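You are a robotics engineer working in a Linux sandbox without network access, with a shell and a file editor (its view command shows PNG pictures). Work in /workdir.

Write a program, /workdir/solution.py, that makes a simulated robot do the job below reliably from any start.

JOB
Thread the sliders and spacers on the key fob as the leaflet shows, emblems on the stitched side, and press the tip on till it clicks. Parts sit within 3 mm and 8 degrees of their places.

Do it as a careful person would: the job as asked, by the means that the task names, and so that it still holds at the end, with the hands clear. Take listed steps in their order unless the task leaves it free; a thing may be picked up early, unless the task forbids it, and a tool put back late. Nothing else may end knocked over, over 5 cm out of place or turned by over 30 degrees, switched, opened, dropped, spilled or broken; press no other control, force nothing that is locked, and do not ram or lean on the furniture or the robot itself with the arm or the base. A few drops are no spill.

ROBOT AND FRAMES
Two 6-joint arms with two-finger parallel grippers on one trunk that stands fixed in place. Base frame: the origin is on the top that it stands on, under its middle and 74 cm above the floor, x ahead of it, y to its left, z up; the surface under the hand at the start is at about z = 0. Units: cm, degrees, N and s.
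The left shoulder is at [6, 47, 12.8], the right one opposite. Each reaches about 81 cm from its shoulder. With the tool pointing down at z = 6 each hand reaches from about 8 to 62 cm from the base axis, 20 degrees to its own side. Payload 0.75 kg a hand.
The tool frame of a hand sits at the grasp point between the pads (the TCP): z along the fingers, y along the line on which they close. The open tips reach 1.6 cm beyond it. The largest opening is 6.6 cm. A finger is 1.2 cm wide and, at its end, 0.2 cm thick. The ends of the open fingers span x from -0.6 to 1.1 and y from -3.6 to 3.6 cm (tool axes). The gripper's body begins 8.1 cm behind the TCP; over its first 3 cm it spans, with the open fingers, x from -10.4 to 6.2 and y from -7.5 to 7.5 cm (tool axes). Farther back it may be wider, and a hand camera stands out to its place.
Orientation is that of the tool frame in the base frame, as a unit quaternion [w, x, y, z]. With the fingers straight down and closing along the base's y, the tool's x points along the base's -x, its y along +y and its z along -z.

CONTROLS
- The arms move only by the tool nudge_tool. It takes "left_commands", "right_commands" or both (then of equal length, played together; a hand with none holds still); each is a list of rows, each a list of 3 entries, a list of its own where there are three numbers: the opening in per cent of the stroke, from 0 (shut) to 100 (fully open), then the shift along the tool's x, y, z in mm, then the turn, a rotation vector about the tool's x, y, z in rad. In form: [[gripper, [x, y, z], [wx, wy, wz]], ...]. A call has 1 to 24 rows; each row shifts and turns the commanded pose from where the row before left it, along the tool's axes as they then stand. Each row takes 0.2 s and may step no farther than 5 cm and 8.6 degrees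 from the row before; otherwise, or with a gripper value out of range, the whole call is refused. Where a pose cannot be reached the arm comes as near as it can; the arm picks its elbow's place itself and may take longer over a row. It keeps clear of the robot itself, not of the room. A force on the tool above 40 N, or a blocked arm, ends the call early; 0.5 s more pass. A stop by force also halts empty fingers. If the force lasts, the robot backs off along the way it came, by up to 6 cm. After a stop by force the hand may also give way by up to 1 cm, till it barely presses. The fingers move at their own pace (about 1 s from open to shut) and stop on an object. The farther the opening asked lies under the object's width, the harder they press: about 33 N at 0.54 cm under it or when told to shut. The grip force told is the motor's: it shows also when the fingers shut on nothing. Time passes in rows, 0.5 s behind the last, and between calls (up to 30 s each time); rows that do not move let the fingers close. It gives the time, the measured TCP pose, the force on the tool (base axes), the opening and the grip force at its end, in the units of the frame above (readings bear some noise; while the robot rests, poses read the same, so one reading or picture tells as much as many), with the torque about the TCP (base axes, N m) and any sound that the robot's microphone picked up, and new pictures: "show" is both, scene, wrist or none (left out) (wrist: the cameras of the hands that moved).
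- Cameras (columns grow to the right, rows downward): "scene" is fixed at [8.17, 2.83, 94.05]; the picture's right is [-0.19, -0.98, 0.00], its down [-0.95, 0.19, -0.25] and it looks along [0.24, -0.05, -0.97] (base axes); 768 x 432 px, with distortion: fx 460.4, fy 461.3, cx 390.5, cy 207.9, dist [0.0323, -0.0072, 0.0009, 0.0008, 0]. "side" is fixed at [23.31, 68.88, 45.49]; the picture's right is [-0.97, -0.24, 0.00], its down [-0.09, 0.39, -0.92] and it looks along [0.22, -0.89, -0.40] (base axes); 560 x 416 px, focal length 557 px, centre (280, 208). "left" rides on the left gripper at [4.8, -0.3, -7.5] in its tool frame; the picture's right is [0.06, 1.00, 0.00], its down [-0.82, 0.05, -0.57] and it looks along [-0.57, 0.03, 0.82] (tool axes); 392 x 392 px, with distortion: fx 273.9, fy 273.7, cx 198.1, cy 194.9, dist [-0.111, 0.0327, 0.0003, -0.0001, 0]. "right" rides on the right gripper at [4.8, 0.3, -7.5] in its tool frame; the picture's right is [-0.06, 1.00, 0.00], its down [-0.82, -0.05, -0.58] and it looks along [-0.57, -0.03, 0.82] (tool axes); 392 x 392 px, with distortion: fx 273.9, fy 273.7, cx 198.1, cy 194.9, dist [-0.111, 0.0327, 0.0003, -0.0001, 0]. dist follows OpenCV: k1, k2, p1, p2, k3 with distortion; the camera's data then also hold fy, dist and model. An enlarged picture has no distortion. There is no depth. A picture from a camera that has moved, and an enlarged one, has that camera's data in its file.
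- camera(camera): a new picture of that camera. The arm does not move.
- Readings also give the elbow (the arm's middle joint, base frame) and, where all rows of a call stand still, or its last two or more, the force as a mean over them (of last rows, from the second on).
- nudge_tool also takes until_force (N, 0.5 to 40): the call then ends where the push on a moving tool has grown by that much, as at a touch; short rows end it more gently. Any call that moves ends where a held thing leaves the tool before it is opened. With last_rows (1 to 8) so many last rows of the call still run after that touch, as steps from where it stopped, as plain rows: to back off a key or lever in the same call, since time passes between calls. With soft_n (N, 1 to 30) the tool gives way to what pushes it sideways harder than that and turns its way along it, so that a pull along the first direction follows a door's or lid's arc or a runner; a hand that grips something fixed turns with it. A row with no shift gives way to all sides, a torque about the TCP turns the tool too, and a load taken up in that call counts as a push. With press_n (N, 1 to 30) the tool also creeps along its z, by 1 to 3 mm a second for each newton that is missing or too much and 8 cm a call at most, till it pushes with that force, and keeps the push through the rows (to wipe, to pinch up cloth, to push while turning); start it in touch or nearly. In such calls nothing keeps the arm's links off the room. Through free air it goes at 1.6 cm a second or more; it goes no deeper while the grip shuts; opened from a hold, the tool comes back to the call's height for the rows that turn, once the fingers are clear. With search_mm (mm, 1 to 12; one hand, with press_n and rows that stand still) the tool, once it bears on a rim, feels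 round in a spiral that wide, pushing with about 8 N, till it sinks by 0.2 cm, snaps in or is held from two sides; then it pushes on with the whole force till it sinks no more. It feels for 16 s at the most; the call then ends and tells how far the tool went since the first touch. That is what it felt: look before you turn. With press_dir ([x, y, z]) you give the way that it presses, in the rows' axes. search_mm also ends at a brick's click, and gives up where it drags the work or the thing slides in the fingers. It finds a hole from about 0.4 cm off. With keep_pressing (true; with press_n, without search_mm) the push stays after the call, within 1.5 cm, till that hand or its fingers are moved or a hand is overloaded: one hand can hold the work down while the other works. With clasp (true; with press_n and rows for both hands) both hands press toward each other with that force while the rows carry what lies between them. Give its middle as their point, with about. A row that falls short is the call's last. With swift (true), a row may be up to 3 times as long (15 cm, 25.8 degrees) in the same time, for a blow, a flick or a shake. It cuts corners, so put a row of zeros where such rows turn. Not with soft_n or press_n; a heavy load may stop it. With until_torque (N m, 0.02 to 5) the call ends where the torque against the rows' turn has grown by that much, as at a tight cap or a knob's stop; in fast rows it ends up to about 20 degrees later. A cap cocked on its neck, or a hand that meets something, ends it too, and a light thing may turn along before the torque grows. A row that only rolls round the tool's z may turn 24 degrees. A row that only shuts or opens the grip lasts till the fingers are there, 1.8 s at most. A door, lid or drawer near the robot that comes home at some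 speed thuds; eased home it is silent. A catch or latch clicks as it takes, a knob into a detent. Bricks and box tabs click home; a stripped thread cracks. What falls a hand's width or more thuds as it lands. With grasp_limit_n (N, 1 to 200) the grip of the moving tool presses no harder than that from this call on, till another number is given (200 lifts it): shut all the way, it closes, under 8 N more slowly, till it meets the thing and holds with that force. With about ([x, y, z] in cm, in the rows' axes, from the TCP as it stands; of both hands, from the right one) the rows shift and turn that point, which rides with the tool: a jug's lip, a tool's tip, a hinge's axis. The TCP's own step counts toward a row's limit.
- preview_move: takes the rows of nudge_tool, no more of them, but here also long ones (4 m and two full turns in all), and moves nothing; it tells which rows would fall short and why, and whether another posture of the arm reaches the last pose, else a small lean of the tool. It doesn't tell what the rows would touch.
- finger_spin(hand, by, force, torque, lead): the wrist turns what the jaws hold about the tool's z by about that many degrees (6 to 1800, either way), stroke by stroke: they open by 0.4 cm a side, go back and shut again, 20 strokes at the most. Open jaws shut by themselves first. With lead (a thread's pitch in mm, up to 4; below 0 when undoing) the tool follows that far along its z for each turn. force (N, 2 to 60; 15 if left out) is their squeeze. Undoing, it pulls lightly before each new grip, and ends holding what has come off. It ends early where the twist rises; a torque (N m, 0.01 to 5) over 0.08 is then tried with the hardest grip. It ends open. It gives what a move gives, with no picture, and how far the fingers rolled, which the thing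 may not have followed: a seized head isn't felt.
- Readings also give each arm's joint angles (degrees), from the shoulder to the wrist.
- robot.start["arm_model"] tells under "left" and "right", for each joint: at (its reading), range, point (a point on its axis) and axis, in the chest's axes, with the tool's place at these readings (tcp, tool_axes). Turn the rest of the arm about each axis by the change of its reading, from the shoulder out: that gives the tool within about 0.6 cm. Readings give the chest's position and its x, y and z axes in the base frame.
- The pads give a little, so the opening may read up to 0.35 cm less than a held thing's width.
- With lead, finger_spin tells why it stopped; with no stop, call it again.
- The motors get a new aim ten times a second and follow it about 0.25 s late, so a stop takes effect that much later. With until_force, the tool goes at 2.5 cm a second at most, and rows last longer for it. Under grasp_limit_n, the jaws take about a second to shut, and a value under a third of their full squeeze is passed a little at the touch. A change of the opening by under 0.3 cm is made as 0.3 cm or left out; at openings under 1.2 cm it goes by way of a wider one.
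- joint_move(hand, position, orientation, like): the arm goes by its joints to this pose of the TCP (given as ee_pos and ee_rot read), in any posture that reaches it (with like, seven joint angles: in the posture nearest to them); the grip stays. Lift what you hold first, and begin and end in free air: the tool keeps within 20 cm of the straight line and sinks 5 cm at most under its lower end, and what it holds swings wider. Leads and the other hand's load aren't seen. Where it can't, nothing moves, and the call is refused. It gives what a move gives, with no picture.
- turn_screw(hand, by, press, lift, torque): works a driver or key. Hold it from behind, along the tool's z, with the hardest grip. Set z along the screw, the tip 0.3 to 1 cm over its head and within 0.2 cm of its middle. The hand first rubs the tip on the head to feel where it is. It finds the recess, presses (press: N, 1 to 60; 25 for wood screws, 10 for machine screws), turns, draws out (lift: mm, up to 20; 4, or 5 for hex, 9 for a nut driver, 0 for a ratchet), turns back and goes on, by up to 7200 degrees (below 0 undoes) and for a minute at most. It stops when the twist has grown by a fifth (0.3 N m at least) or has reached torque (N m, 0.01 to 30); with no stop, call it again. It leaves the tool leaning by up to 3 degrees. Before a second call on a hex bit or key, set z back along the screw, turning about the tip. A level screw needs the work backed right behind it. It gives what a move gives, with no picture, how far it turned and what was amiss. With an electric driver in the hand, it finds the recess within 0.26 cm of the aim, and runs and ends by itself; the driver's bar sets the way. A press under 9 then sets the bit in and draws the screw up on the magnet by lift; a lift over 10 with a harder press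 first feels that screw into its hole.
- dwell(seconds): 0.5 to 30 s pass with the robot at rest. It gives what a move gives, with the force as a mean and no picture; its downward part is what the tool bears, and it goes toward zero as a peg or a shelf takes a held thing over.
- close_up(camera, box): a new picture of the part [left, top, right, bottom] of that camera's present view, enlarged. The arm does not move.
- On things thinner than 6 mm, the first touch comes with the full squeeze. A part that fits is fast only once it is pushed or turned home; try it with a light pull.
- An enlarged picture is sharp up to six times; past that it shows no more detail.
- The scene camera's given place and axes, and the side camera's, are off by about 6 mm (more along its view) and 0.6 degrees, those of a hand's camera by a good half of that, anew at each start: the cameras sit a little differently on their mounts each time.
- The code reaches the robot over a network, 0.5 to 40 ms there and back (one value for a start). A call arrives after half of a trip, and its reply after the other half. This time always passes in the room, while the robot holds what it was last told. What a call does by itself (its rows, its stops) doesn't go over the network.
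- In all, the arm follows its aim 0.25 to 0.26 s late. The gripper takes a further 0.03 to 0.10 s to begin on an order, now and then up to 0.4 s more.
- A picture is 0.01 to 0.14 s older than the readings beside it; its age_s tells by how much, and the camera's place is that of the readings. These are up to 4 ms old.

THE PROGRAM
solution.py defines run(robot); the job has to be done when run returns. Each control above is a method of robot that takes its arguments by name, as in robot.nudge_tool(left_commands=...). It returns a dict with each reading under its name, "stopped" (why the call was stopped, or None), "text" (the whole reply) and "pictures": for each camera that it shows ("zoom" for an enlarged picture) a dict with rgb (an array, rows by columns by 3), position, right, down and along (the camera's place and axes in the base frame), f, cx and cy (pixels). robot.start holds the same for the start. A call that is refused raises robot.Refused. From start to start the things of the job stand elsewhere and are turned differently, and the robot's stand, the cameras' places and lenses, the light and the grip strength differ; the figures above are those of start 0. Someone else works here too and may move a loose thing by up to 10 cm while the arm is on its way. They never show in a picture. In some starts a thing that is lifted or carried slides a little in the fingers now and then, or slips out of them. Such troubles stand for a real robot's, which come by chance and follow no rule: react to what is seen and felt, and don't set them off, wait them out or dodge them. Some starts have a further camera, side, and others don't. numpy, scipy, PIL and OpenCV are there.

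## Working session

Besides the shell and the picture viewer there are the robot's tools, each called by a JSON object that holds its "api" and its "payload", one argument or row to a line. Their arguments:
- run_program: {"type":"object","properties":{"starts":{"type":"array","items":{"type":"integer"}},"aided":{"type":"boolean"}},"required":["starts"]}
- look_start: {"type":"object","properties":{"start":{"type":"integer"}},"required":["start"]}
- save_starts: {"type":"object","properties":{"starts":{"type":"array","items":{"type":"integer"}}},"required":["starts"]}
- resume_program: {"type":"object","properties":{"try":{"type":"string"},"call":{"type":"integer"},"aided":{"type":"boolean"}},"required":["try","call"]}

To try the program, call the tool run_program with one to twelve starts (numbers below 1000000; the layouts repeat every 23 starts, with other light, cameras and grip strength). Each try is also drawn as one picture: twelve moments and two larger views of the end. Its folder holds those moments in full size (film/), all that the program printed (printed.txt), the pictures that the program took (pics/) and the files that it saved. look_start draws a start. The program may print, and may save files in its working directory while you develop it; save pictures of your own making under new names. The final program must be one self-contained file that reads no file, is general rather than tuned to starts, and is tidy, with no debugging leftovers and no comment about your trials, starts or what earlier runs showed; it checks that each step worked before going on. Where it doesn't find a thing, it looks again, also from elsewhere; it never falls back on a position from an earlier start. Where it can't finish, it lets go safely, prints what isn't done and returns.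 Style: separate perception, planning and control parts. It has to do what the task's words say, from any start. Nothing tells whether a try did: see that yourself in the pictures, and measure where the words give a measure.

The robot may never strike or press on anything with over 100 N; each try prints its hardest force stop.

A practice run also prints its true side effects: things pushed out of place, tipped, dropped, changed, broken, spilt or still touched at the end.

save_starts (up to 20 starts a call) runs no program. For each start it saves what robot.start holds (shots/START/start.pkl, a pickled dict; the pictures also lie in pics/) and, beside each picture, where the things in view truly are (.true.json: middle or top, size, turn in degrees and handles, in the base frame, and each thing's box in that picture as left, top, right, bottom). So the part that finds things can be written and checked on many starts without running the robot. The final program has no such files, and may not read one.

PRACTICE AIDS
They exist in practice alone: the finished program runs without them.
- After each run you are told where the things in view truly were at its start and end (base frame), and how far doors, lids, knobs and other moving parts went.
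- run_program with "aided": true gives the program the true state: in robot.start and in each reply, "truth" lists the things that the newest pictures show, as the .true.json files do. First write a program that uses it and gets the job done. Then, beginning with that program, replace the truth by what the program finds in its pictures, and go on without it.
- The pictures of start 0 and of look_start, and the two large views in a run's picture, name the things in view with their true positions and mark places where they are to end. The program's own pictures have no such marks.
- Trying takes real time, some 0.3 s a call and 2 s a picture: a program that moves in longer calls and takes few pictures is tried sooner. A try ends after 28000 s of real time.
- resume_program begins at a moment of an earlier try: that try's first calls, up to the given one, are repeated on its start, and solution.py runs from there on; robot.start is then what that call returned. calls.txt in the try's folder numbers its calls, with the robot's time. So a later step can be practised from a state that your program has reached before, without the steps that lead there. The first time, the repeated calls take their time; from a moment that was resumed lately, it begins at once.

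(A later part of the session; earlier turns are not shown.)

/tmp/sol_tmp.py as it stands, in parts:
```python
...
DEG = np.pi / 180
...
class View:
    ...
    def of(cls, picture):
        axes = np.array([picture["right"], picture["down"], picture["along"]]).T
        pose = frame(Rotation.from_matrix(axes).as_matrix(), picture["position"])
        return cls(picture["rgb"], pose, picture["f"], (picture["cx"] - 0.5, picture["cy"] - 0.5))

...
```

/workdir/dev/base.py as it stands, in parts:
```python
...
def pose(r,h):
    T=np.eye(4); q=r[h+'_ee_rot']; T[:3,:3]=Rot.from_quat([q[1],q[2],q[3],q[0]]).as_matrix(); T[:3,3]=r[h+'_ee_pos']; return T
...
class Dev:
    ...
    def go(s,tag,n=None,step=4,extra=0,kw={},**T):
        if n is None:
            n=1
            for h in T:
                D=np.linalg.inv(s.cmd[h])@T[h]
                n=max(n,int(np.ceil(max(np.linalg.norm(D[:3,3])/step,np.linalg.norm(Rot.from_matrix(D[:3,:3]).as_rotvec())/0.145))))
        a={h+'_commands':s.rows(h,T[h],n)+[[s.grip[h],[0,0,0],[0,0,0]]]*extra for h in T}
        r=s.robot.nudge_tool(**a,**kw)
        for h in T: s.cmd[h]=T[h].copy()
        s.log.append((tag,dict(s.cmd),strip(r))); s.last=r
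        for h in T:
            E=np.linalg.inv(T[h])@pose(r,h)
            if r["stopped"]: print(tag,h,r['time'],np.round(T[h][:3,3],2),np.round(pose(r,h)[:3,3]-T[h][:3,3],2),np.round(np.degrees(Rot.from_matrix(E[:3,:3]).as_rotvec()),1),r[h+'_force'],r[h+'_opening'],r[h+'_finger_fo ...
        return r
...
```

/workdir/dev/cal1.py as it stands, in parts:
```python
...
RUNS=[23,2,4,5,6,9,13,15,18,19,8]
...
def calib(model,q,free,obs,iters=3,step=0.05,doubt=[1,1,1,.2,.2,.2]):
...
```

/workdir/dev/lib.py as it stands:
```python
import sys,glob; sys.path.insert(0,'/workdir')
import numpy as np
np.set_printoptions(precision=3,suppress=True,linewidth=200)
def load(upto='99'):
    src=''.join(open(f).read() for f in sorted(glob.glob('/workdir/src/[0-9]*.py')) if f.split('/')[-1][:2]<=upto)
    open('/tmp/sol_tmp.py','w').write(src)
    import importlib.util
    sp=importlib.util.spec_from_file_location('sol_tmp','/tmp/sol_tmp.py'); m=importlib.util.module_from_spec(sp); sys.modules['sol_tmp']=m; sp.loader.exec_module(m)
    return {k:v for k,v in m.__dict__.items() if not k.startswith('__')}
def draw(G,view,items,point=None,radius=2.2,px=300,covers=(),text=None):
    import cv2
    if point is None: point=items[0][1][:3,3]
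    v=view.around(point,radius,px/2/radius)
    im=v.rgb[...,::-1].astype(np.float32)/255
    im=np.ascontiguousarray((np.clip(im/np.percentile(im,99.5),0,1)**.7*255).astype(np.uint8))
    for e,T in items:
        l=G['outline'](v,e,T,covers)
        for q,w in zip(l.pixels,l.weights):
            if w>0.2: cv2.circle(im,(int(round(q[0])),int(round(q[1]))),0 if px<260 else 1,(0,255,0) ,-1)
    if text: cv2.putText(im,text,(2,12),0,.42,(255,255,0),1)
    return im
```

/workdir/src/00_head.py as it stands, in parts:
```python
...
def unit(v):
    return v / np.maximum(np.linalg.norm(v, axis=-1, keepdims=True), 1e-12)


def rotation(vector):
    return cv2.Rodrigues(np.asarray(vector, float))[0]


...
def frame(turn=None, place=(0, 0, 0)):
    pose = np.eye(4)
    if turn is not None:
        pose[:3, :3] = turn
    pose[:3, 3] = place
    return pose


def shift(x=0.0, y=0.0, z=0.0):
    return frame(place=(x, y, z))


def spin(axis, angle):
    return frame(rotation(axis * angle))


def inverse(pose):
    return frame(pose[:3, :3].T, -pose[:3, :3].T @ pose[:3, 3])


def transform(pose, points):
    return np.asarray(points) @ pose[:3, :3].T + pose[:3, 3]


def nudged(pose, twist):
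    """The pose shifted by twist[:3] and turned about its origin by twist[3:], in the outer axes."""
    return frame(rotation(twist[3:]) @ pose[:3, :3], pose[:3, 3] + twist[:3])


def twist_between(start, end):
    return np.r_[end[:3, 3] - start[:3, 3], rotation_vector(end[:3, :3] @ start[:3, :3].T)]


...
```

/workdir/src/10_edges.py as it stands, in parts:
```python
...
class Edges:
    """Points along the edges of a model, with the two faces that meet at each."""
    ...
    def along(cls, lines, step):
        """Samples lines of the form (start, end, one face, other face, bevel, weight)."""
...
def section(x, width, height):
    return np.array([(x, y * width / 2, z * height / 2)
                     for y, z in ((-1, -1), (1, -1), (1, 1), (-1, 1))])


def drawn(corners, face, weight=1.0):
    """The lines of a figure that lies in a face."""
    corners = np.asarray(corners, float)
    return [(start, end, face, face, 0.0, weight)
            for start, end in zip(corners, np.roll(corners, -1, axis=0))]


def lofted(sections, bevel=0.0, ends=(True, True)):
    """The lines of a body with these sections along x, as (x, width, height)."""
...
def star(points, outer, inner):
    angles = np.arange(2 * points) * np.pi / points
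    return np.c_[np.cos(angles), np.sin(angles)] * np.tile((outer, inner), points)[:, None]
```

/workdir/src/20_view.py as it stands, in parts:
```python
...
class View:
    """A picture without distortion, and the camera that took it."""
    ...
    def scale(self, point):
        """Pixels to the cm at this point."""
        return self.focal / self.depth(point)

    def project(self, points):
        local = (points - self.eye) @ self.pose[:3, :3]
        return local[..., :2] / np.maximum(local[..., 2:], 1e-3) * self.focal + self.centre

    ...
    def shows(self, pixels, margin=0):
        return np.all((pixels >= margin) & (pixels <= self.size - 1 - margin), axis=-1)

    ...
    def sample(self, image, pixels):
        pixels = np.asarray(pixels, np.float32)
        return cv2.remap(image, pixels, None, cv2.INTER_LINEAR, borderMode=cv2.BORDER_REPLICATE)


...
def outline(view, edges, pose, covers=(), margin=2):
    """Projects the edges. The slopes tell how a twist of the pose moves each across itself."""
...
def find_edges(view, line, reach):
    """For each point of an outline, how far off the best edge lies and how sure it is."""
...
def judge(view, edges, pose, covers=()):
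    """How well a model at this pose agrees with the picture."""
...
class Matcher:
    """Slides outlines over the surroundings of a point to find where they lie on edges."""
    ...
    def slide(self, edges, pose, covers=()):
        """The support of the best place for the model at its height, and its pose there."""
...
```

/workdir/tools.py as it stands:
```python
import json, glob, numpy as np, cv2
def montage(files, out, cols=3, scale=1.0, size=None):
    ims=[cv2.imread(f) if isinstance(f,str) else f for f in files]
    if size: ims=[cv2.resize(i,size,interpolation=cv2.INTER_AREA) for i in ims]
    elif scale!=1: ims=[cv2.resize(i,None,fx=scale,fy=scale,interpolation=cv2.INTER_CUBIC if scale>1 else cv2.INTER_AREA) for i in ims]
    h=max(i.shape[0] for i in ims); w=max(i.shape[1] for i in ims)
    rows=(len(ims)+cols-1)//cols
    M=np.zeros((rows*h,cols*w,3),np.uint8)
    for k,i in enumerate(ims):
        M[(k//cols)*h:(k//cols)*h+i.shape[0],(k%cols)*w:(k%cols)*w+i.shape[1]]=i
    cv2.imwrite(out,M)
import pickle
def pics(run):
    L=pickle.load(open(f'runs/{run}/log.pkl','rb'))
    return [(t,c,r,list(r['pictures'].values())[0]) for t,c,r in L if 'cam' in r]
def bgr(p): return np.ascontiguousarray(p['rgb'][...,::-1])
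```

View /workdir/v/a.png

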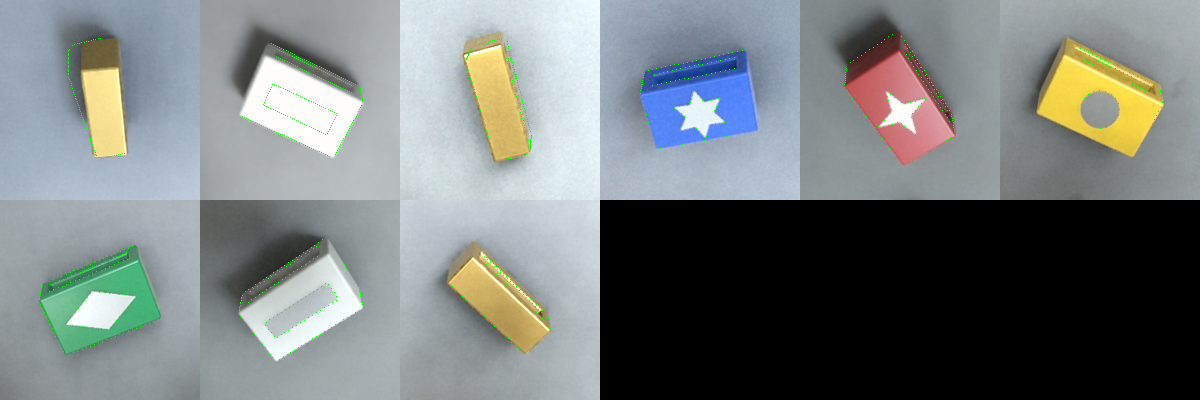

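```bash
cd /workdir && cat > dev/cal2.py <<'EOF'
from lib import *
G=load('20'); globals().update(G)
import pickle,kin
O=pickle.load(open('v/obs.pkl','rb'))
last=None
for s,k,r,C,T,T0 in sorted(O,key=lambda o:(o[0],o[2]['cam'])):
    if k=='brass' and s not in (23,4): continue
    h=r['cam']; R=kin.pose(r,h)
    W=T0@inverse(T)   # read world -> true world
    Tt=W@R; e=twist_between(R,Tt); et=R[:3,:3].T@e[:3]; rt=R[:3,:3].T@e[3:]
    print(s,h[0],k[:3],'q',np.round(r[h+'_joint angles'])[[0,1,3,4,5,6]].astype(int),'base',np.round(e[:3],1),np.round(e[3:]/DEG,1),'tool',np.round(et,1),np.round(rt/DEG,1))
EOF
python dev/cal2.py | tr -s ' '
```

```text
2 l blu q [54 36 64 -4 70 23] base [ 0.1 -0.1 0.6] [-1.9 1.7 0.6] tool [-0.2 -0. -0.6] [ 2.4 0.4 -1. ]
2 l yel q [ 31 26 81 0 73 -25] base [ 0. -0.3 0.5] [-2.1 0.9 0.8] tool [-0.3 -0.1 -0.5] [ 1.9 -1.2 -0.8]
2 l gre q [ 51 8 108 0 64 20] base [-0. -0.4 0.6] [-1.2 0.6 1.4] tool [-0.2 -0.3 -0.6] [ 1.3 -0.1 -1.4]
2 r red q [ 47 32 70 1 75 -26] base [-0.1 -0.1 -0.2] [0.6 0.5 4.1] tool [0.1 0.1 0.2] [-0.8 -0.4 -4.1]
4 l gre q [ 41 3 115 0 62 -25] base [ 0.1 -0.3 -0.3] [-0.6 -1.1 -1.4] tool [-0.3 -0.1 0.3] [-0.8 -1. 1.4]
4 l bra q [ 31 2 116 1 62 20] base [ 0.4 0.2 -0.2] [-3.1 -0.3 -3.2] tool [-0.3 0.3 0.2] [ 3. -0.9 3.2]
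4 l bra q [54 34 68 -2 72 21] base [ 0.3 -0.4 -0.4] [-0.2 -0.3 -2.4] tool [-0.4 -0.2 0.4] [ 0.2 -0.4 2.4]
4 r blu q [46 36 64 -4 70 22] base [ 0.1 -0.7 0.3] [ 4.6 5.6 -2.2] tool [ 0.1 -0.7 -0.4] [-6. 3.2 3.3]
4 r yel q [ 45 39 60 7 68 -30] base [ 0.4 -0.4 0.4] [ 2. 3.8 -2. ] tool [ 0.1 -0.5 -0.5] [-3.6 -0.9 3. ]
4 r bra q [ 39 32 71 1 76 -25] base [0.1 0.5 1. ] [-6.6 3.6 -4.9] tool [-0.6 0.1 -1. ] [-0.3 7.5 5. ]
4 r bra q [54 38 63 -5 68 23] base [-0.1 -0.4 0.2] [ 2. 2.2 -1.5] tool [ 0.3 -0.3 -0.2] [-2.5 0.8 2.1]
5 l gre q [ 45 13 101 0 66 20] base [-0.3 -0.2 0.4] [ 1. -2.7 -2.4] tool [ 0.1 -0.3 -0.4] [-2. -2. 2.4]
5 r blu q [31 22 87 0 71 20] base [-0.4 -0.2 -0. ] [ 1.6 0. -2.2] tool [ 0.4 -0.2 0. ] [-1.5 -0.3 2.2]
5 r red q [ 33 9 107 0 64 20] base [-0.4 -0.2 0.1] [ 0.9 0.7 -2.6] tool [ 0.4 -0.1 -0. ] [-1. 0.4 2.6]
5 r whi q [ 38 23 86 0 71 -25] base [-0.2 -0.4 -0.1] [ 1.2 0.5 -1.9] tool [0.5 0. 0.1] [-1. -0.9 1.9]
6 l gre q [ 39 1 118 0 62 -24] base [0.4 0.3 0.3] [ 3.2 -2.7 -2.1] tool [ 0.1 0.5 -0.3] [-3.8 1.7 2.1]
6 r blu q [45 33 69 -1 73 21] base [-0.4 -0.4 0. ] [-1. -0.3 0.3] tool [ 0.5 -0.2 -0. ] [ 1. 0.1 -0.3]
6 r red q [53 33 68 -2 73 21] base [-0.3 -0.5 -0. ] [0.1 0. 1.1] tool [ 0.5 -0.3 -0. ] [-0.2 -0. -1. ]
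6 r whi q [ 44 40 59 9 66 -31] base [ 0.3 -0.4 -0.1] [-1.9 1.3 0.7] tool [ 0.3 -0.3 0. ] [-0.8 2.3 -0.4]
8 l blu q [ 48 32 71 0 76 -25] base [ 0.4 0.1 -0.4] [ 2.9 -1.2 -1.4] tool [0. 0.4 0.4] [-2. 2.4 1.4]
8 l gre q [ 40 0 118 0 62 -25] base [ 0.4 0.3 -0.3] [ 2.3 -1.7 -1.4] tool [0.1 0.5 0.3] [-2.6 1.4 1.4]
8 l whi q [37 23 85 0 72 20] base [ 0.2 0.4 -0.4] [ 2.7 -1.1 -2.2] tool [-0. 0.4 0.4] [-2.9 -0.2 2.2]
8 r red q [ 55 37 65 4 71 -28] base [-0.2 0.3 -0.5] [ 1.6 -1.8 4.2] tool [-0.2 0.2 0.5] [ 0.8 -1.8 -4.4]
8 r yel q [ 38 27 86 20 45 -42] base [ 0. 0.1 -0.2] [ 0. -2.5 3.9] tool [ 0.1 -0. 0.2] [ 0.2 -0.9 -4.5]
9 l blu q [ 42 33 74 18 50 -40] base [-0.4 0.2 0.3] [-0.3 -0. -1.4] tool [ 0.2 -0.3 -0.4] [ 0.7 -0.3 1.2]
9 l gre q [ 40 -12 132 0 60 -25] base [-0.3 0.1 0.1] [-1.6 0.9 -1.4] tool [ 0.2 -0.2 -0.1] [ 1.5 -1. 1.4]
9 l whi q [58 36 65 -4 70 23] base [-0.3 0.1 0.2] [-1.1 0.6 -2.1] tool [ 0.2 -0.1 -0.3] [ 1.6 -0.2 1.8]
9 r red q [41 29 76 0 75 20] base [-0.5 -0.2 0.2] [ 1.3 -0.3 -3.7] tool [ 0.5 0. -0.2] [-1.2 -0.8 3.6]
9 r yel q [ 48 38 61 7 68 -30] base [-0.2 -0.2 0.2] [ 1.5 0.4 -4.6] tool [ 0.1 0.1 -0.3] [ 0.3 -1.4 4.6]
13 l gre q [ 38 -6 125 1 61 19] base [-0.1 0.3 0.1] [ 0.5 0. -1. ] tool [ 0.1 0.2 -0.1] [-0.4 0.2 1. ]
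13 r blu q [55 36 66 -3 72 22] base [0.3 0.1 0.1] [-2. -3.6 -4. ] tool [-0.3 -0.1 -0.1] [ 4.1 -1.8 3.6]
13 r yel q [ 48 36 64 4 71 -28] base [0.4 0.1 0. ] [-2. -2. -3.2] tool [-0.2 -0.4 0. ] [3. 1.4 2.7]
15 l gre q [ 47 22 87 0 71 -25] base [0.1 0.4 0.2] [-2.6 2.8 3.2] tool [ 0.4 0.2 -0.2] [ 3.4 -1.6 -3.2]
15 r blu q [ 28 4 113 1 63 19] base [-0.1 0.4 0.2] [ 1.7 1.7 -0.4] tool [ 0.1 0.4 -0.2] [-2. 1.4 0.3]
15 r yel q [42 34 68 -2 73 21] base [-0.1 0.2 0.2] [0.9 2.8 0.1] tool [ 0. 0.3 -0.2] [-1.8 2.3 0.1]
15 r whi q [ 42 24 85 0 72 -25] base [-0.4 0.3 0.1] [0.1 1.8 0.1] tool [-0.1 0.5 -0.1] [-1.7 0.7 -0.1]
18 l blu q [ 51 32 76 -15 47 33] base [ 0.4 0.7 -0. ] [-0.4 2.2 2.6] tool [-0. 0.8 0. ] [-0.1 1.8 -2.9]
18 l red q [ 51 35 65 4 72 -28] base [0.2 0.4 0.1] [-0.3 2.1 2.3] tool [ 0.3 0.3 -0.2] [ 1.7 0.1 -2.6]
18 l gre q [ 49 3 114 0 63 20] base [0.2 0.3 0.4] [2.4 3.2 2.8] tool [-0.1 0.4 -0.4] [-0.6 3.9 -2.8]
18 r yel q [ 22 11 110 24 38 -50] base [-0.5 -0.5 -0.1] [-0.7 -1.2 0.5] tool [ 0.7 0.1 -0.2] [ 1. -0.1 -1.1]
18 r whi q [ 48 34 68 2 74 -26] base [-0.2 -0.3 -0. ] [ 1.2 -1. 1.4] tool [ 0.4 0.1 -0. ] [ 0.5 -1.5 -1.4]
19 l gre q [ 22 -4 123 0 61 20] base [ 0.2 0.6 -0.8] [ 0.4 -0.9 -1.5] tool [-0.2 0.6 0.8] [-0.4 -0.9 1.5]
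19 r red q [ 49 36 64 5 71 -28] base [-0.3 0.4 -0.8] [-1.2 -2.3 -0.3] tool [-0.2 0.4 0.8] [ 2.5 0.6 -0.2]
19 r yel q [53 32 70 0 76 20] base [-0.1 0.5 -0.6] [-1.4 -1.7 0.2] tool [-0.2 0.4 0.6] [ 2.1 -0.7 -0.3]
23 l yel q [48 33 69 -1 74 21] base [ 0.5 -0. 0.4] [ 2.7 5.6 -4.9] tool [-0.5 0.2 -0.4] [0.5 6.2 4.8]
23 l gre q [ 64 17 95 0 68 -24] base [ 0.2 0.2 -0.1] [ 0.4 -0.3 -3.8] tool [0.2 0.2 0.1] [-0.4 0.4 3.8]
23 l bra q [ 54 8 107 0 65 20] base [ 0.7 -0.1 0.4] [ 3.5 6.4 -4.4] tool [-0.6 0.3 -0.4] [0.6 7.2 4.4]
23 l bra q [ 50 38 62 6 69 -29] base [-0.4 -0.5 0.2] [ 8.1 -4.9 -2.2] tool [-0.5 -0.5 -0.1] [-5.8 6.9 3.7]
23 r red q [ 41 33 69 2 73 -27] base [ 0.2 0.2 -0.3] [1.9 0.4 2.6] tool [-0.3 -0.1 0.3] [-1.3 -1.6 -2.5]
23 r whi q [48 33 70 0 76 20] base [ 0.1 0.2 -0.3] [ 1.4 -0.1 1.9] tool [-0.2 0.2 0.3] [-1.2 -0.8 -1.9]
23 r bra q [47 36 65 -4 69 23] base [ 0.9 -0. -0. ] [3. 7.5 2.4] tool [-0.8 -0.4 0.2] [-6.2 5.5 -1.2]
```

```bash
cd /workdir && cat > dev/cal3.py <<'EOF'
from cal1 import *
def fob(q):
    L=lofted([(0,q['ew'],q['eh']),(q['tl'],q['w'],q['h']),(q['L'],q['w'],q['h'])],0,(True,False))
    L+=lofted([(q['L'],q['hw'],q['hh']),(q['L']+q['hl'],q['hw'],q['hh'])],q['r'])
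    for k in range(int(q['n'])):
        for s in(-1,1):
            P=transform(shift(q['s0']+k*q['sp'],s*q['sy'],q['h']/2+q['sz'])@spin(Z,q['sa']),np.roll(section(0,q['sl'],q['sw']),-1,axis=1))
            L+=drawn(P,Z,.3)[::2]
    return L
def rng(q): 
    return fob(q)+sum((drawn(np.c_[star(12,R,R)+(q['rc'],0),np.full(24,q['rz'])],Z,.5) for R in (q['ro'],q['ri'])),[])
def tip(q):
    l=q['l']/2
    return lofted([(-l,q['ew'],q['eh']),(-l+q['tl'],q['w'],q['h']),(l-q['sl'],q['w'],q['h'])])+lofted([(l-q['sl'],q['w'],q['h']),(l,q['w'],q['h'])],q['r'],(False,True))+drawn(section(l,q['hw'],q['hh']),X,.3)
if __name__=='__main__':
  Q=dict(ew=1.5,eh=.25,tl=.41,w=1.8,h=.5,L=11.5,hw=2.3,hh=1.1,hl=2.6,r=.06,n=26,s0=1.085,sp=.4,sy=.597,sz=.03,sa=.21,sl=.3,sw=.08,rc=16.15,ro=1.65,ri=1.42,rz=-.3)
  QT=dict(l=2.1,w=2.3,h=1.1,ew=1.5,eh=.8,tl=.5,sl=1.0,r=.06,hw=1.86,hh=.55)
  ims=[];obs=[];wr=[];tp=[]
  ec=Edges.along(fob(Q),.25); ef=Edges.along(fob(Q),.06); et=Edges.along(tip(QT),.06); etc=Edges.along(tip(QT),.2)
  def start(v,T,ec,size,reach,dzs=(0,),at=(0,0,0)):
    m=Matcher(v,transform(T,at),size,reach)
    return max([m.slide(ec,shift(0,0,dz)@T@shift(*at)@spin(Z,a*DEG)@inverse(shift(*at))) for a in(-4,-2,-1,0,1,2,4) for dz in dzs],key=lambda x:x[0])[1]
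  for s in RUNS:
    for t,c,r,p in pics('007_start%d'%s):
        if t[0] in('tile','look') and 'fob' in t[1]['name']:
            v=View.of(p); T=frame(rotation(Z*t[1]['yaw']*DEG),np.r_[t[1]['centre'][:2],1.95])@shift(-8.9)
            if t[0]=='tile':
                T=start(v,T,ec,10,2.5,at=(8,0,0)); f=fit(v,ef,T,[1,1,.3,.01,.01,.1],.2); obs.append((v,f.pose,()))
        if t[0]=='look' and 'tip' in t[1]['name']:
            v=View.of(p); T=frame(rotation(Z*(t[1]['yaw']+180)*DEG),np.r_[t[1]['centre'][:2],1.95])
            f=fit(v,et,start(v,T,etc,1.8,2,(-.6,0,.6)),[1,1,1,.05,.05,.1],.2); tp.append((v,f.pose,()))
  q=calib(rng,Q,['L','hl','hw','rc','ro','ri','s0','w','sy'],obs,4,doubt=[1,1,1,.002,.002,.1])
  print('depth shift',[round(T[2,3]-1.95,2) for v,T,_ in obs])
  import pickle; L=pickle.load(open('runs/006_start1/log.pkl','rb')); tr={t['name']:t for t in pickle.load(open('shots/1/start.pkl','rb')).get('truth',[])} 
  import json; tr={t['name']:t for t in json.load(open('shots/1/pics/000_scene.true.json'))['things']}
  ec=Edges.along(fob(q),.25); ef=Edges.along(fob(q),.06)
  for t,c,r,p in pics('006_start1'):
    v=View.of(p)
    if t in('end','head'):
        k=tr['slider key fob']; T=frame(rotation(Z*k['yaw']*DEG),np.r_[k['centre'][:2],1.95])@shift(-8.9)
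        f=fit(v,ef,start(v,T,ec,3,2,(-.6,-.3,0,.3,.6),at=(1,0,0) if t=='end' else (12.5,0,0)),[1,1,1,.05,.05,.1],.2); print(t,round(f.share,2),end=' ')
        if f.share>.6: wr.append((v,f.pose,()))
    if t=='tip':
        k=tr['silver strap tip']; T=frame(rotation(Z*(k['yaw']+180)*DEG),np.r_[k['centre'][:2],1.95])
        f=fit(v,et,start(v,T,etc,1.8,2,(-.6,0,.6)),[1,1,1,.05,.05,.1],.2); tp.append((v,f.pose,()))
  q=calib(fob,q,'ew eh tl w h hw hh hl r s0 sy sz sa sw'.split(),wr,4)
  qt=calib(tip,QT,[k for k in QT if k!='w'],tp,5)
  E=Edges.along(rng(q),.1)
  ims=[draw(G,obs[0][0],[(E,obs[0][1])],transform(obs[0][1],(14,0,0)),4.5),draw(G,wr[-1][0],[(E,wr[-1][1])],transform(wr[-1][1],(14,0,0)),4.5),draw(G,wr[0][0],[(E,wr[0][1])]),draw(G,tp[0][0],[(Edges.along(tip(qt),.1),tp[0][1])])]
  montage(ims,'v/a.png',4)
EOF
time python dev/cal3.py
```

```text
{'ew': 1.5, 'eh': 0.25, 'tl': 0.41, 'w': 1.803, 'h': 0.5, 'L': 11.46, 'hw': 2.196, 'hh': 1.1, 'hl': 2.647, 'r': 0.06, 'n': 26.0, 's0': 1.067, 'sp': 0.4, 'sy': 0.599, 'sz': 0.03, 'sa': 0.21, 'sl': 0.3, 'sw': 0.08, 'rc': 16.141, 'ro': 1.57, 'ri': 1.437, 'rz': -0.3} sd [0.009 0.003 0.003 0.013 0.002 0.002 0.006 0.002 0.001] share [0.82 0.87 0.88 0.91 0.59 0.85 0.88 0.86 0.86 0.91 0.89]
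depth shift [np.float64(2.31), np.float64(0.89), np.float64(0.41), np.float64(-0.7), np.float64(0.31), np.float64(-0.29), np.float64(0.17), np.float64(0.05), np.float64(-0.0), np.float64(0.43), np.float64(0.66)]
end 0.87 end 0.89 end 0.93 end 0.62 end 0.61 end 0.79 end 0.78 end 0.93 head 0.67 {'ew': 1.514, 'eh': 0.268, 'tl': 0.41, 'w': 1.809, 'h': 0.476, 'L': 11.46, 'hw': 2.441, 'hh': 1.392, 'hl': 2.73, 'r': 0.5, 'n': 26.0, 's0': 1.106, 'sp': 0.4, 'sy': 0.601, 'sz': 0.014, 'sa': 0.213, 'sl': 0.3, 'sw': 0.079, 'rc': 16.141, 'ro': 1.57, 'ri': 1.437, 'rz': -0.3} sd [0.005 0.002 0.001 0.005 0.002 0.045 0.043 0.019 0.074 0.006 0.002 0.002 0.005 0.001] share [0.87 0.92 0.93 0.63 0.63 0.79 0.78 0.93 0.8 ]
{'l': 2.082, 'w': 2.3, 'h': 1.084, 'ew': 1.495, 'eh': 0.864, 'tl': 0.499, 'sl': 1.014, 'r': 0.084, 'hw': 1.869, 'hh': 0.451} sd [0.001 0.002 0.002 0.004 0.    0.001 0.002 0.014 0.012] share [0.94 0.92 0.94 0.93 0.78 0.92 0.89 0.91 0.93 0.92 0.92 0.86 0.74 0.72 0.96 0.84]
real	0m8.639s
user	0m12.133s
sys	0m0.353s
```

View /workdir/v/a.png

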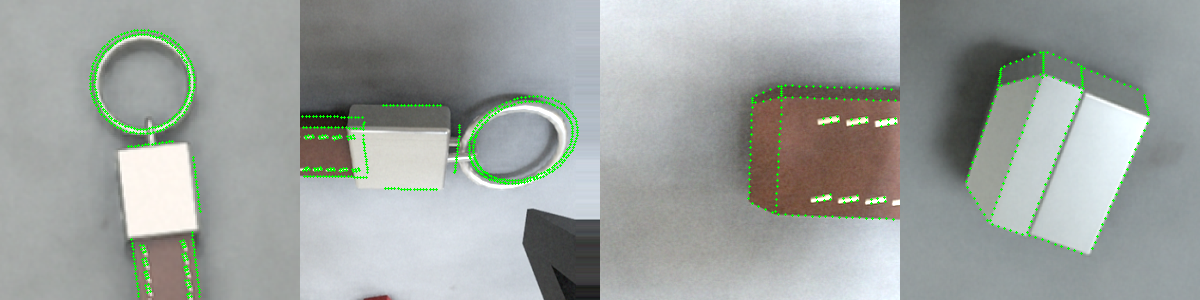

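```bash
cd /workdir && cat > dev/cal4.py <<'EOF'
from cal1 import *
import kin
def fingers(q,op):
    L=[]
    for s in(-1,1):
        P=lambda x,y,z:np.array([x,s*(op/2+y),z])
        A,B,C=P(q['xn'],q['y0'],q['zt']),P(q['xf'],q['y0'],q['zt']),P(q['xn'],q['y0']+q['t'],q['zt'])
        D=B+np.array([-q['a'],s*q['b'],-1])*3.5; E=C+np.array([q['c'],s*q['d'],-1])*2.0
        n=np.array([1.,0,-1])/2**.5
        L+=[(a,b,n,n,0,w) for a,b,w in((A,B,1),(A,C,1),(B,D,.5),(C,E,.5))]
    return L
Q=dict(xn=.6,xf=-.3,zt=1.6,y0=0,t=.2,a=.1,b=.1,c=.3,d=.42)
data=[]
for t,c,r,p in pics('006_start1'):
    if t in('finger60','finger100','finger35','fz35','finger15'):
        r6=pics
        if 'dist' in p and p.get('dist') is not None and t!='fz35':
            K=np.array([[p['f'],0,p['cx']-.5],[0,p['f'],p['cy']-.5],[0,0,1]]); p=dict(p,rgb=cv2.undistort(p['rgb'],K,np.array(p['dist'])))
        data.append(('1',r,p))
for s in RUNS+[17]:
    for t,c,r,p in pics('007_start%d'%s):
        if t=='fingers' : data.append((f'{s}{r["cam"]}',r,p))
V=[]
for k,r,p in data:
    v=View.of(p); h=r['cam']; v=View(v.rgb,inverse(kin.pose(r,h))@v.pose,v.focal,v.centre); V.append((k,v,r[h+'_opening'],h))
print([(k,op) for k,v,op,h in V][:8])
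keys=sorted({k for k,_,_,_ in V}); off={k:np.zeros(6) for k in keys}
def pose(x): return nudged(np.eye(4),x)
for k,v,op,h in V:
    if k=='1' and abs(op-3.96)>.2: continue
    e=Edges.along(fingers(Q,op),.1); best=None
    for dx in np.arange(-.9,.91,.15):
      for dy in np.arange(-.9,.91,.15):
        l=outline(v,e,shift(dx,dy,0)); 
        o,s=find_edges(v,l,6*v.focal/550); sc=(s*l.lengths*np.exp(-(o/(4*v.focal/550))**2)).sum()
        if best is None or sc>best[0]: best=(sc,dx,dy)
    off[k][:2]=best[1:]
free=[k for k in Q if k not in('zt',)]
for rng in(.25,.2,.15,.1,.06,.04,.03,.03):
    ob=[]
    def E(q,op):
        rows=[]
        for (s,e,a,b,r,w),c in zip(fingers(q,op),[12,3,20,14]*2):
            for sh in (np.arange(c)+1)/(c+1): rows.append((s+sh*(e-s),unit(e-s),(a,b),r,w))
        return Edges(*(np.array(c,float) for c in zip(*rows)),.1)
    for k,v,op,h in V:
        e=E(Q,op); l=outline(v,e,pose(off[k]),margin=-1e5); R=max(rng*v.scale(np.zeros(3)),1.5); o,s=find_edges(v,l,R)
        ob.append((l.pixels+o[:,None]*l.normals,l.normals,np.sqrt(s*l.weights*v.shows(l.pixels,3))))
    def res(x):
        q=dict(Q,**dict(zip(free,x))); O=x[len(free):].reshape(-1,6); r=[(O/[.25,.25,.25,.005,.005,.005]*.3).ravel()]; cache={}
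        for (k,v,op,h),(u,n,w) in zip(V,ob):
            if op not in cache: cache[op]=E(q,op).points
            r.append(((v.project(transform(pose(O[keys.index(k)]),cache[op]))-u)*n).sum(1)*w)
        return np.concatenate(r)
    r=least_squares(res,np.r_[[Q[k] for k in free],np.concatenate([off[k] for k in keys])],loss='soft_l1',f_scale=.5,max_nfev=5,x_scale=.01)
    Q=dict(Q,**dict(zip(free,r.x))); off=dict(zip(keys,r.x[len(free):].reshape(-1,6)))
print({k:round(float(v),3) for k,v in Q.items()},np.median(np.abs(r.fun)))
O=np.array([off[k] for k in keys]); print(O.mean(0),O.std(0)); print(O[:,:3].T.round(2))
print([round(judge(v,Edges.along(fingers(Q,op),.05),pose(off[k])).share,2) for k,v,op,h in V])
montage([draw(G,v,[(Edges.along(fingers(Q,op),.1),pose(off[k]))],np.array([0,0,.8]),3.6) for k,v,op,h in V[:8:2]],'v/a.png',4)
EOF
time python dev/cal4.py
```

```text
[('1', 6.6), ('1', 3.99), ('1', 2.31), ('1', 2.31), ('1', 0.99), ('23left', 4.11), ('23right', 4.11), ('2left', 4.1)]
{'xn': 0.787, 'xf': -0.411, 'zt': 1.6, 'y0': -0.013, 't': 0.156, 'a': -0.124, 'b': 0.036, 'c': 0.186, 'd': 0.472} 0.1248513206775099
[ 0.001 -0.028  0.009  0.005 -0.001  0.002] [0.235 0.205 0.227 0.024 0.008 0.012]
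[[-0.17  0.12  0.24 -0.04  0.06  0.39  0.1   0.1  -0.43  0.03 -0.11 -0.13  0.1   0.39  0.2   0.5  -0.07 -0.12 -0.22  0.07 -0.42  0.07 -0.16 -0.11 -0.38]
 [-0.22 -0.31  0.29 -0.34 -0.34 -0.21 -0.24 -0.17  0.01 -0.17 -0.29  0.05  0.14  0.09 -0.16 -0.05  0.14  0.39  0.11  0.04  0.19 -0.13  0.18  0.12  0.15]
 [ 0.33  0.02  0.21  0.06  0.05 -0.04 -0.32 -0.   -0.   -0.05 -0.26  0.13 -0.31  0.38 -0.11 -0.19  0.11  0.42 -0.03  0.42  0.03 -0.23 -0.47  0.11  0.02]]
[np.float64(0.71), np.float64(0.74), np.float64(0.8), np.float64(0.76), np.float64(0.71), np.float64(0.73), np.float64(0.73), np.float64(0.74), np.float64(0.72), np.float64(0.73), np.float64(0.7), np.float64(0.73), np.float64(0.73), np.float64(0.73), np.float64(0.71), np.float64(0.72), np.float64(0.72), np.float64(0.7), np.float64(0.7), np.float64(0.69), np.float64(0.72), np.float64(0.69), np.float64(0.72), np.float64(0.54), np.float64(0.5), np.float64(0.71), np.float64(0.63), np.float64(0.57), np.float64(0.54)]
real	0m30.594s
user	0m35.706s
sys	0m0.124s
```

View /workdir/v/a.png

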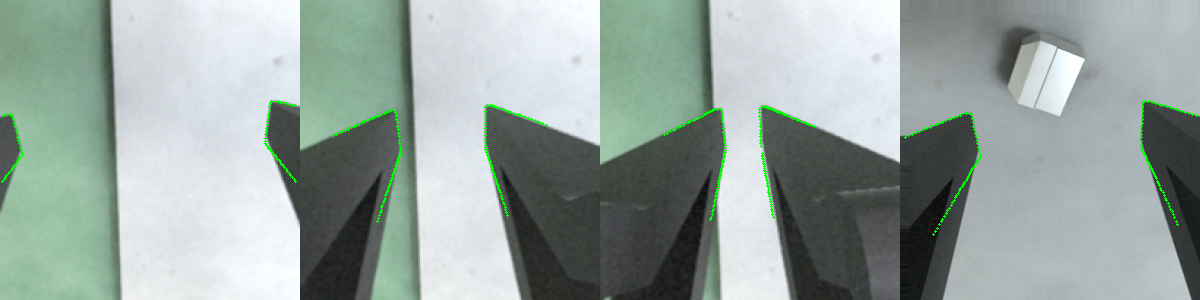

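```bash
cd /workdir && sed -i 's/^Q=dict(xn.*/Q=dict(xn=.79,xf=-.41,zt=1.6,y0=0,t=.16,a=.25,b=.12,c=.19,d=.47)/' dev/cal4.py && time python dev/cal4.py | cut -c1-300
```

```text
[('1', 6.6), ('1', 3.99), ('1', 2.31), ('1', 2.31), ('1', 0.99), ('23left', 4.11), ('23right', 4.11), ('2left', 4.1)]
{'xn': 0.789, 'xf': -0.217, 'zt': 1.6, 'y0': -0.011, 't': 0.152, 'a': 0.328, 'b': 0.094, 'c': 0.16, 'd': 0.567} 0.12160299801830071
[-0.009 -0.022  0.005 -0.005 -0.004  0.002] [0.239 0.181 0.138 0.01  0.022 0.008]
[[-0.18  0.09  0.22 -0.06  0.04  0.46  0.08  0.07 -0.45  0.03 -0.1  -0.16  0.07  0.28  0.18  0.49 -0.09 -0.01 -0.24  0.19 -0.44  0.05 -0.23 -0.12 -0.4 ]
 [-0.24 -0.29  0.27 -0.33 -0.37 -0.16 -0.12 -0.15 -0.01 -0.18 -0.15  0.07  0.2   0.12 -0.18 -0.    0.13  0.19  0.1   0.12  0.18 -0.11  0.1   0.13  0.13]
 [ 0.34  0.04  0.22  0.07  0.05 -0.08 -0.14  0.02  0.   -0.06 -0.13  0.15 -0.29  0.02 -0.1  -0.18  0.13  0.13 -0.02  0.07  0.04 -0.21 -0.11  0.12  0.04]]
[np.float64(0.98), np.float64(0.99), np.float64(0.99), np.float64(0.99), np.float64(0.7), np.float64(1.0), np.float64(1.0), np.float64(0.55), np.float64(1.0), np.float64(0.99), np.float64(1.0), np.float64(0.59), np.float64(0.99), np.float64(0.67), np.float64(0.98), np.float64(0.99), np.float64(0.97)
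real	0m24.279s
user	0m28.499s
sys	0m0.149s
```

View /workdir/v/a.png

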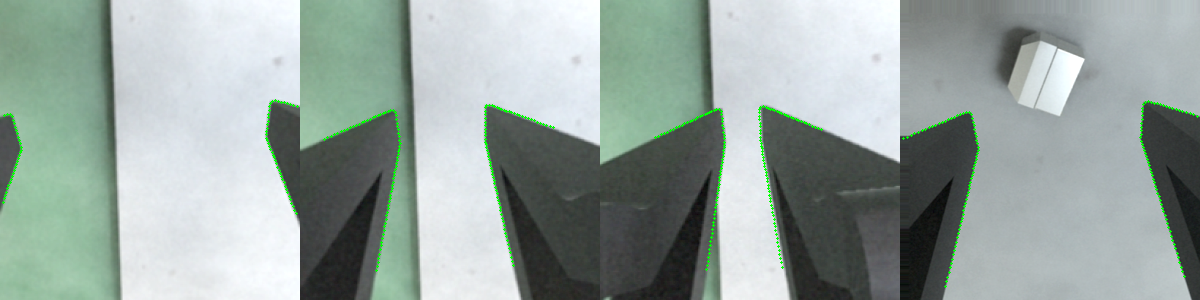

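```bash
cd /workdir && cat > dev/leaf.py <<'EOF'
from lib import *
G=load('20'); globals().update(G)
import pickle,json
from tools import *
ims=[]
for s in range(11,23):
    st=pickle.load(open(f'shots/{s}/start.pkl','rb')); tr={t['name']:t for t in json.load(open(f'shots/{s}/pics/000_scene.true.json'))['things']}
    k=tr['key fob leaflet']; T=frame(rotation(Z*(k['yaw']+90)*DEG),np.r_[k['centre'][:2],0])@shift(-9.65)
    u,w=np.meshgrid(np.linspace(22,-22,300),np.linspace(21,-1,150))
    P=transform(T,np.stack([w*np.cos(63*DEG),u,w*np.sin(63*DEG)],-1))
    p=st['pictures']['scene']; v=View.of(p); ims.append(v.sample(p['rgb'],v.project(P))[...,::-1].copy()); cv2.putText(ims[-1],str(s),(2,12),0,.5,(0,0,255),1)
montage(ims,'v/a.png',4)
EOF
python dev/leaf.py
```

```text
(no output)
```

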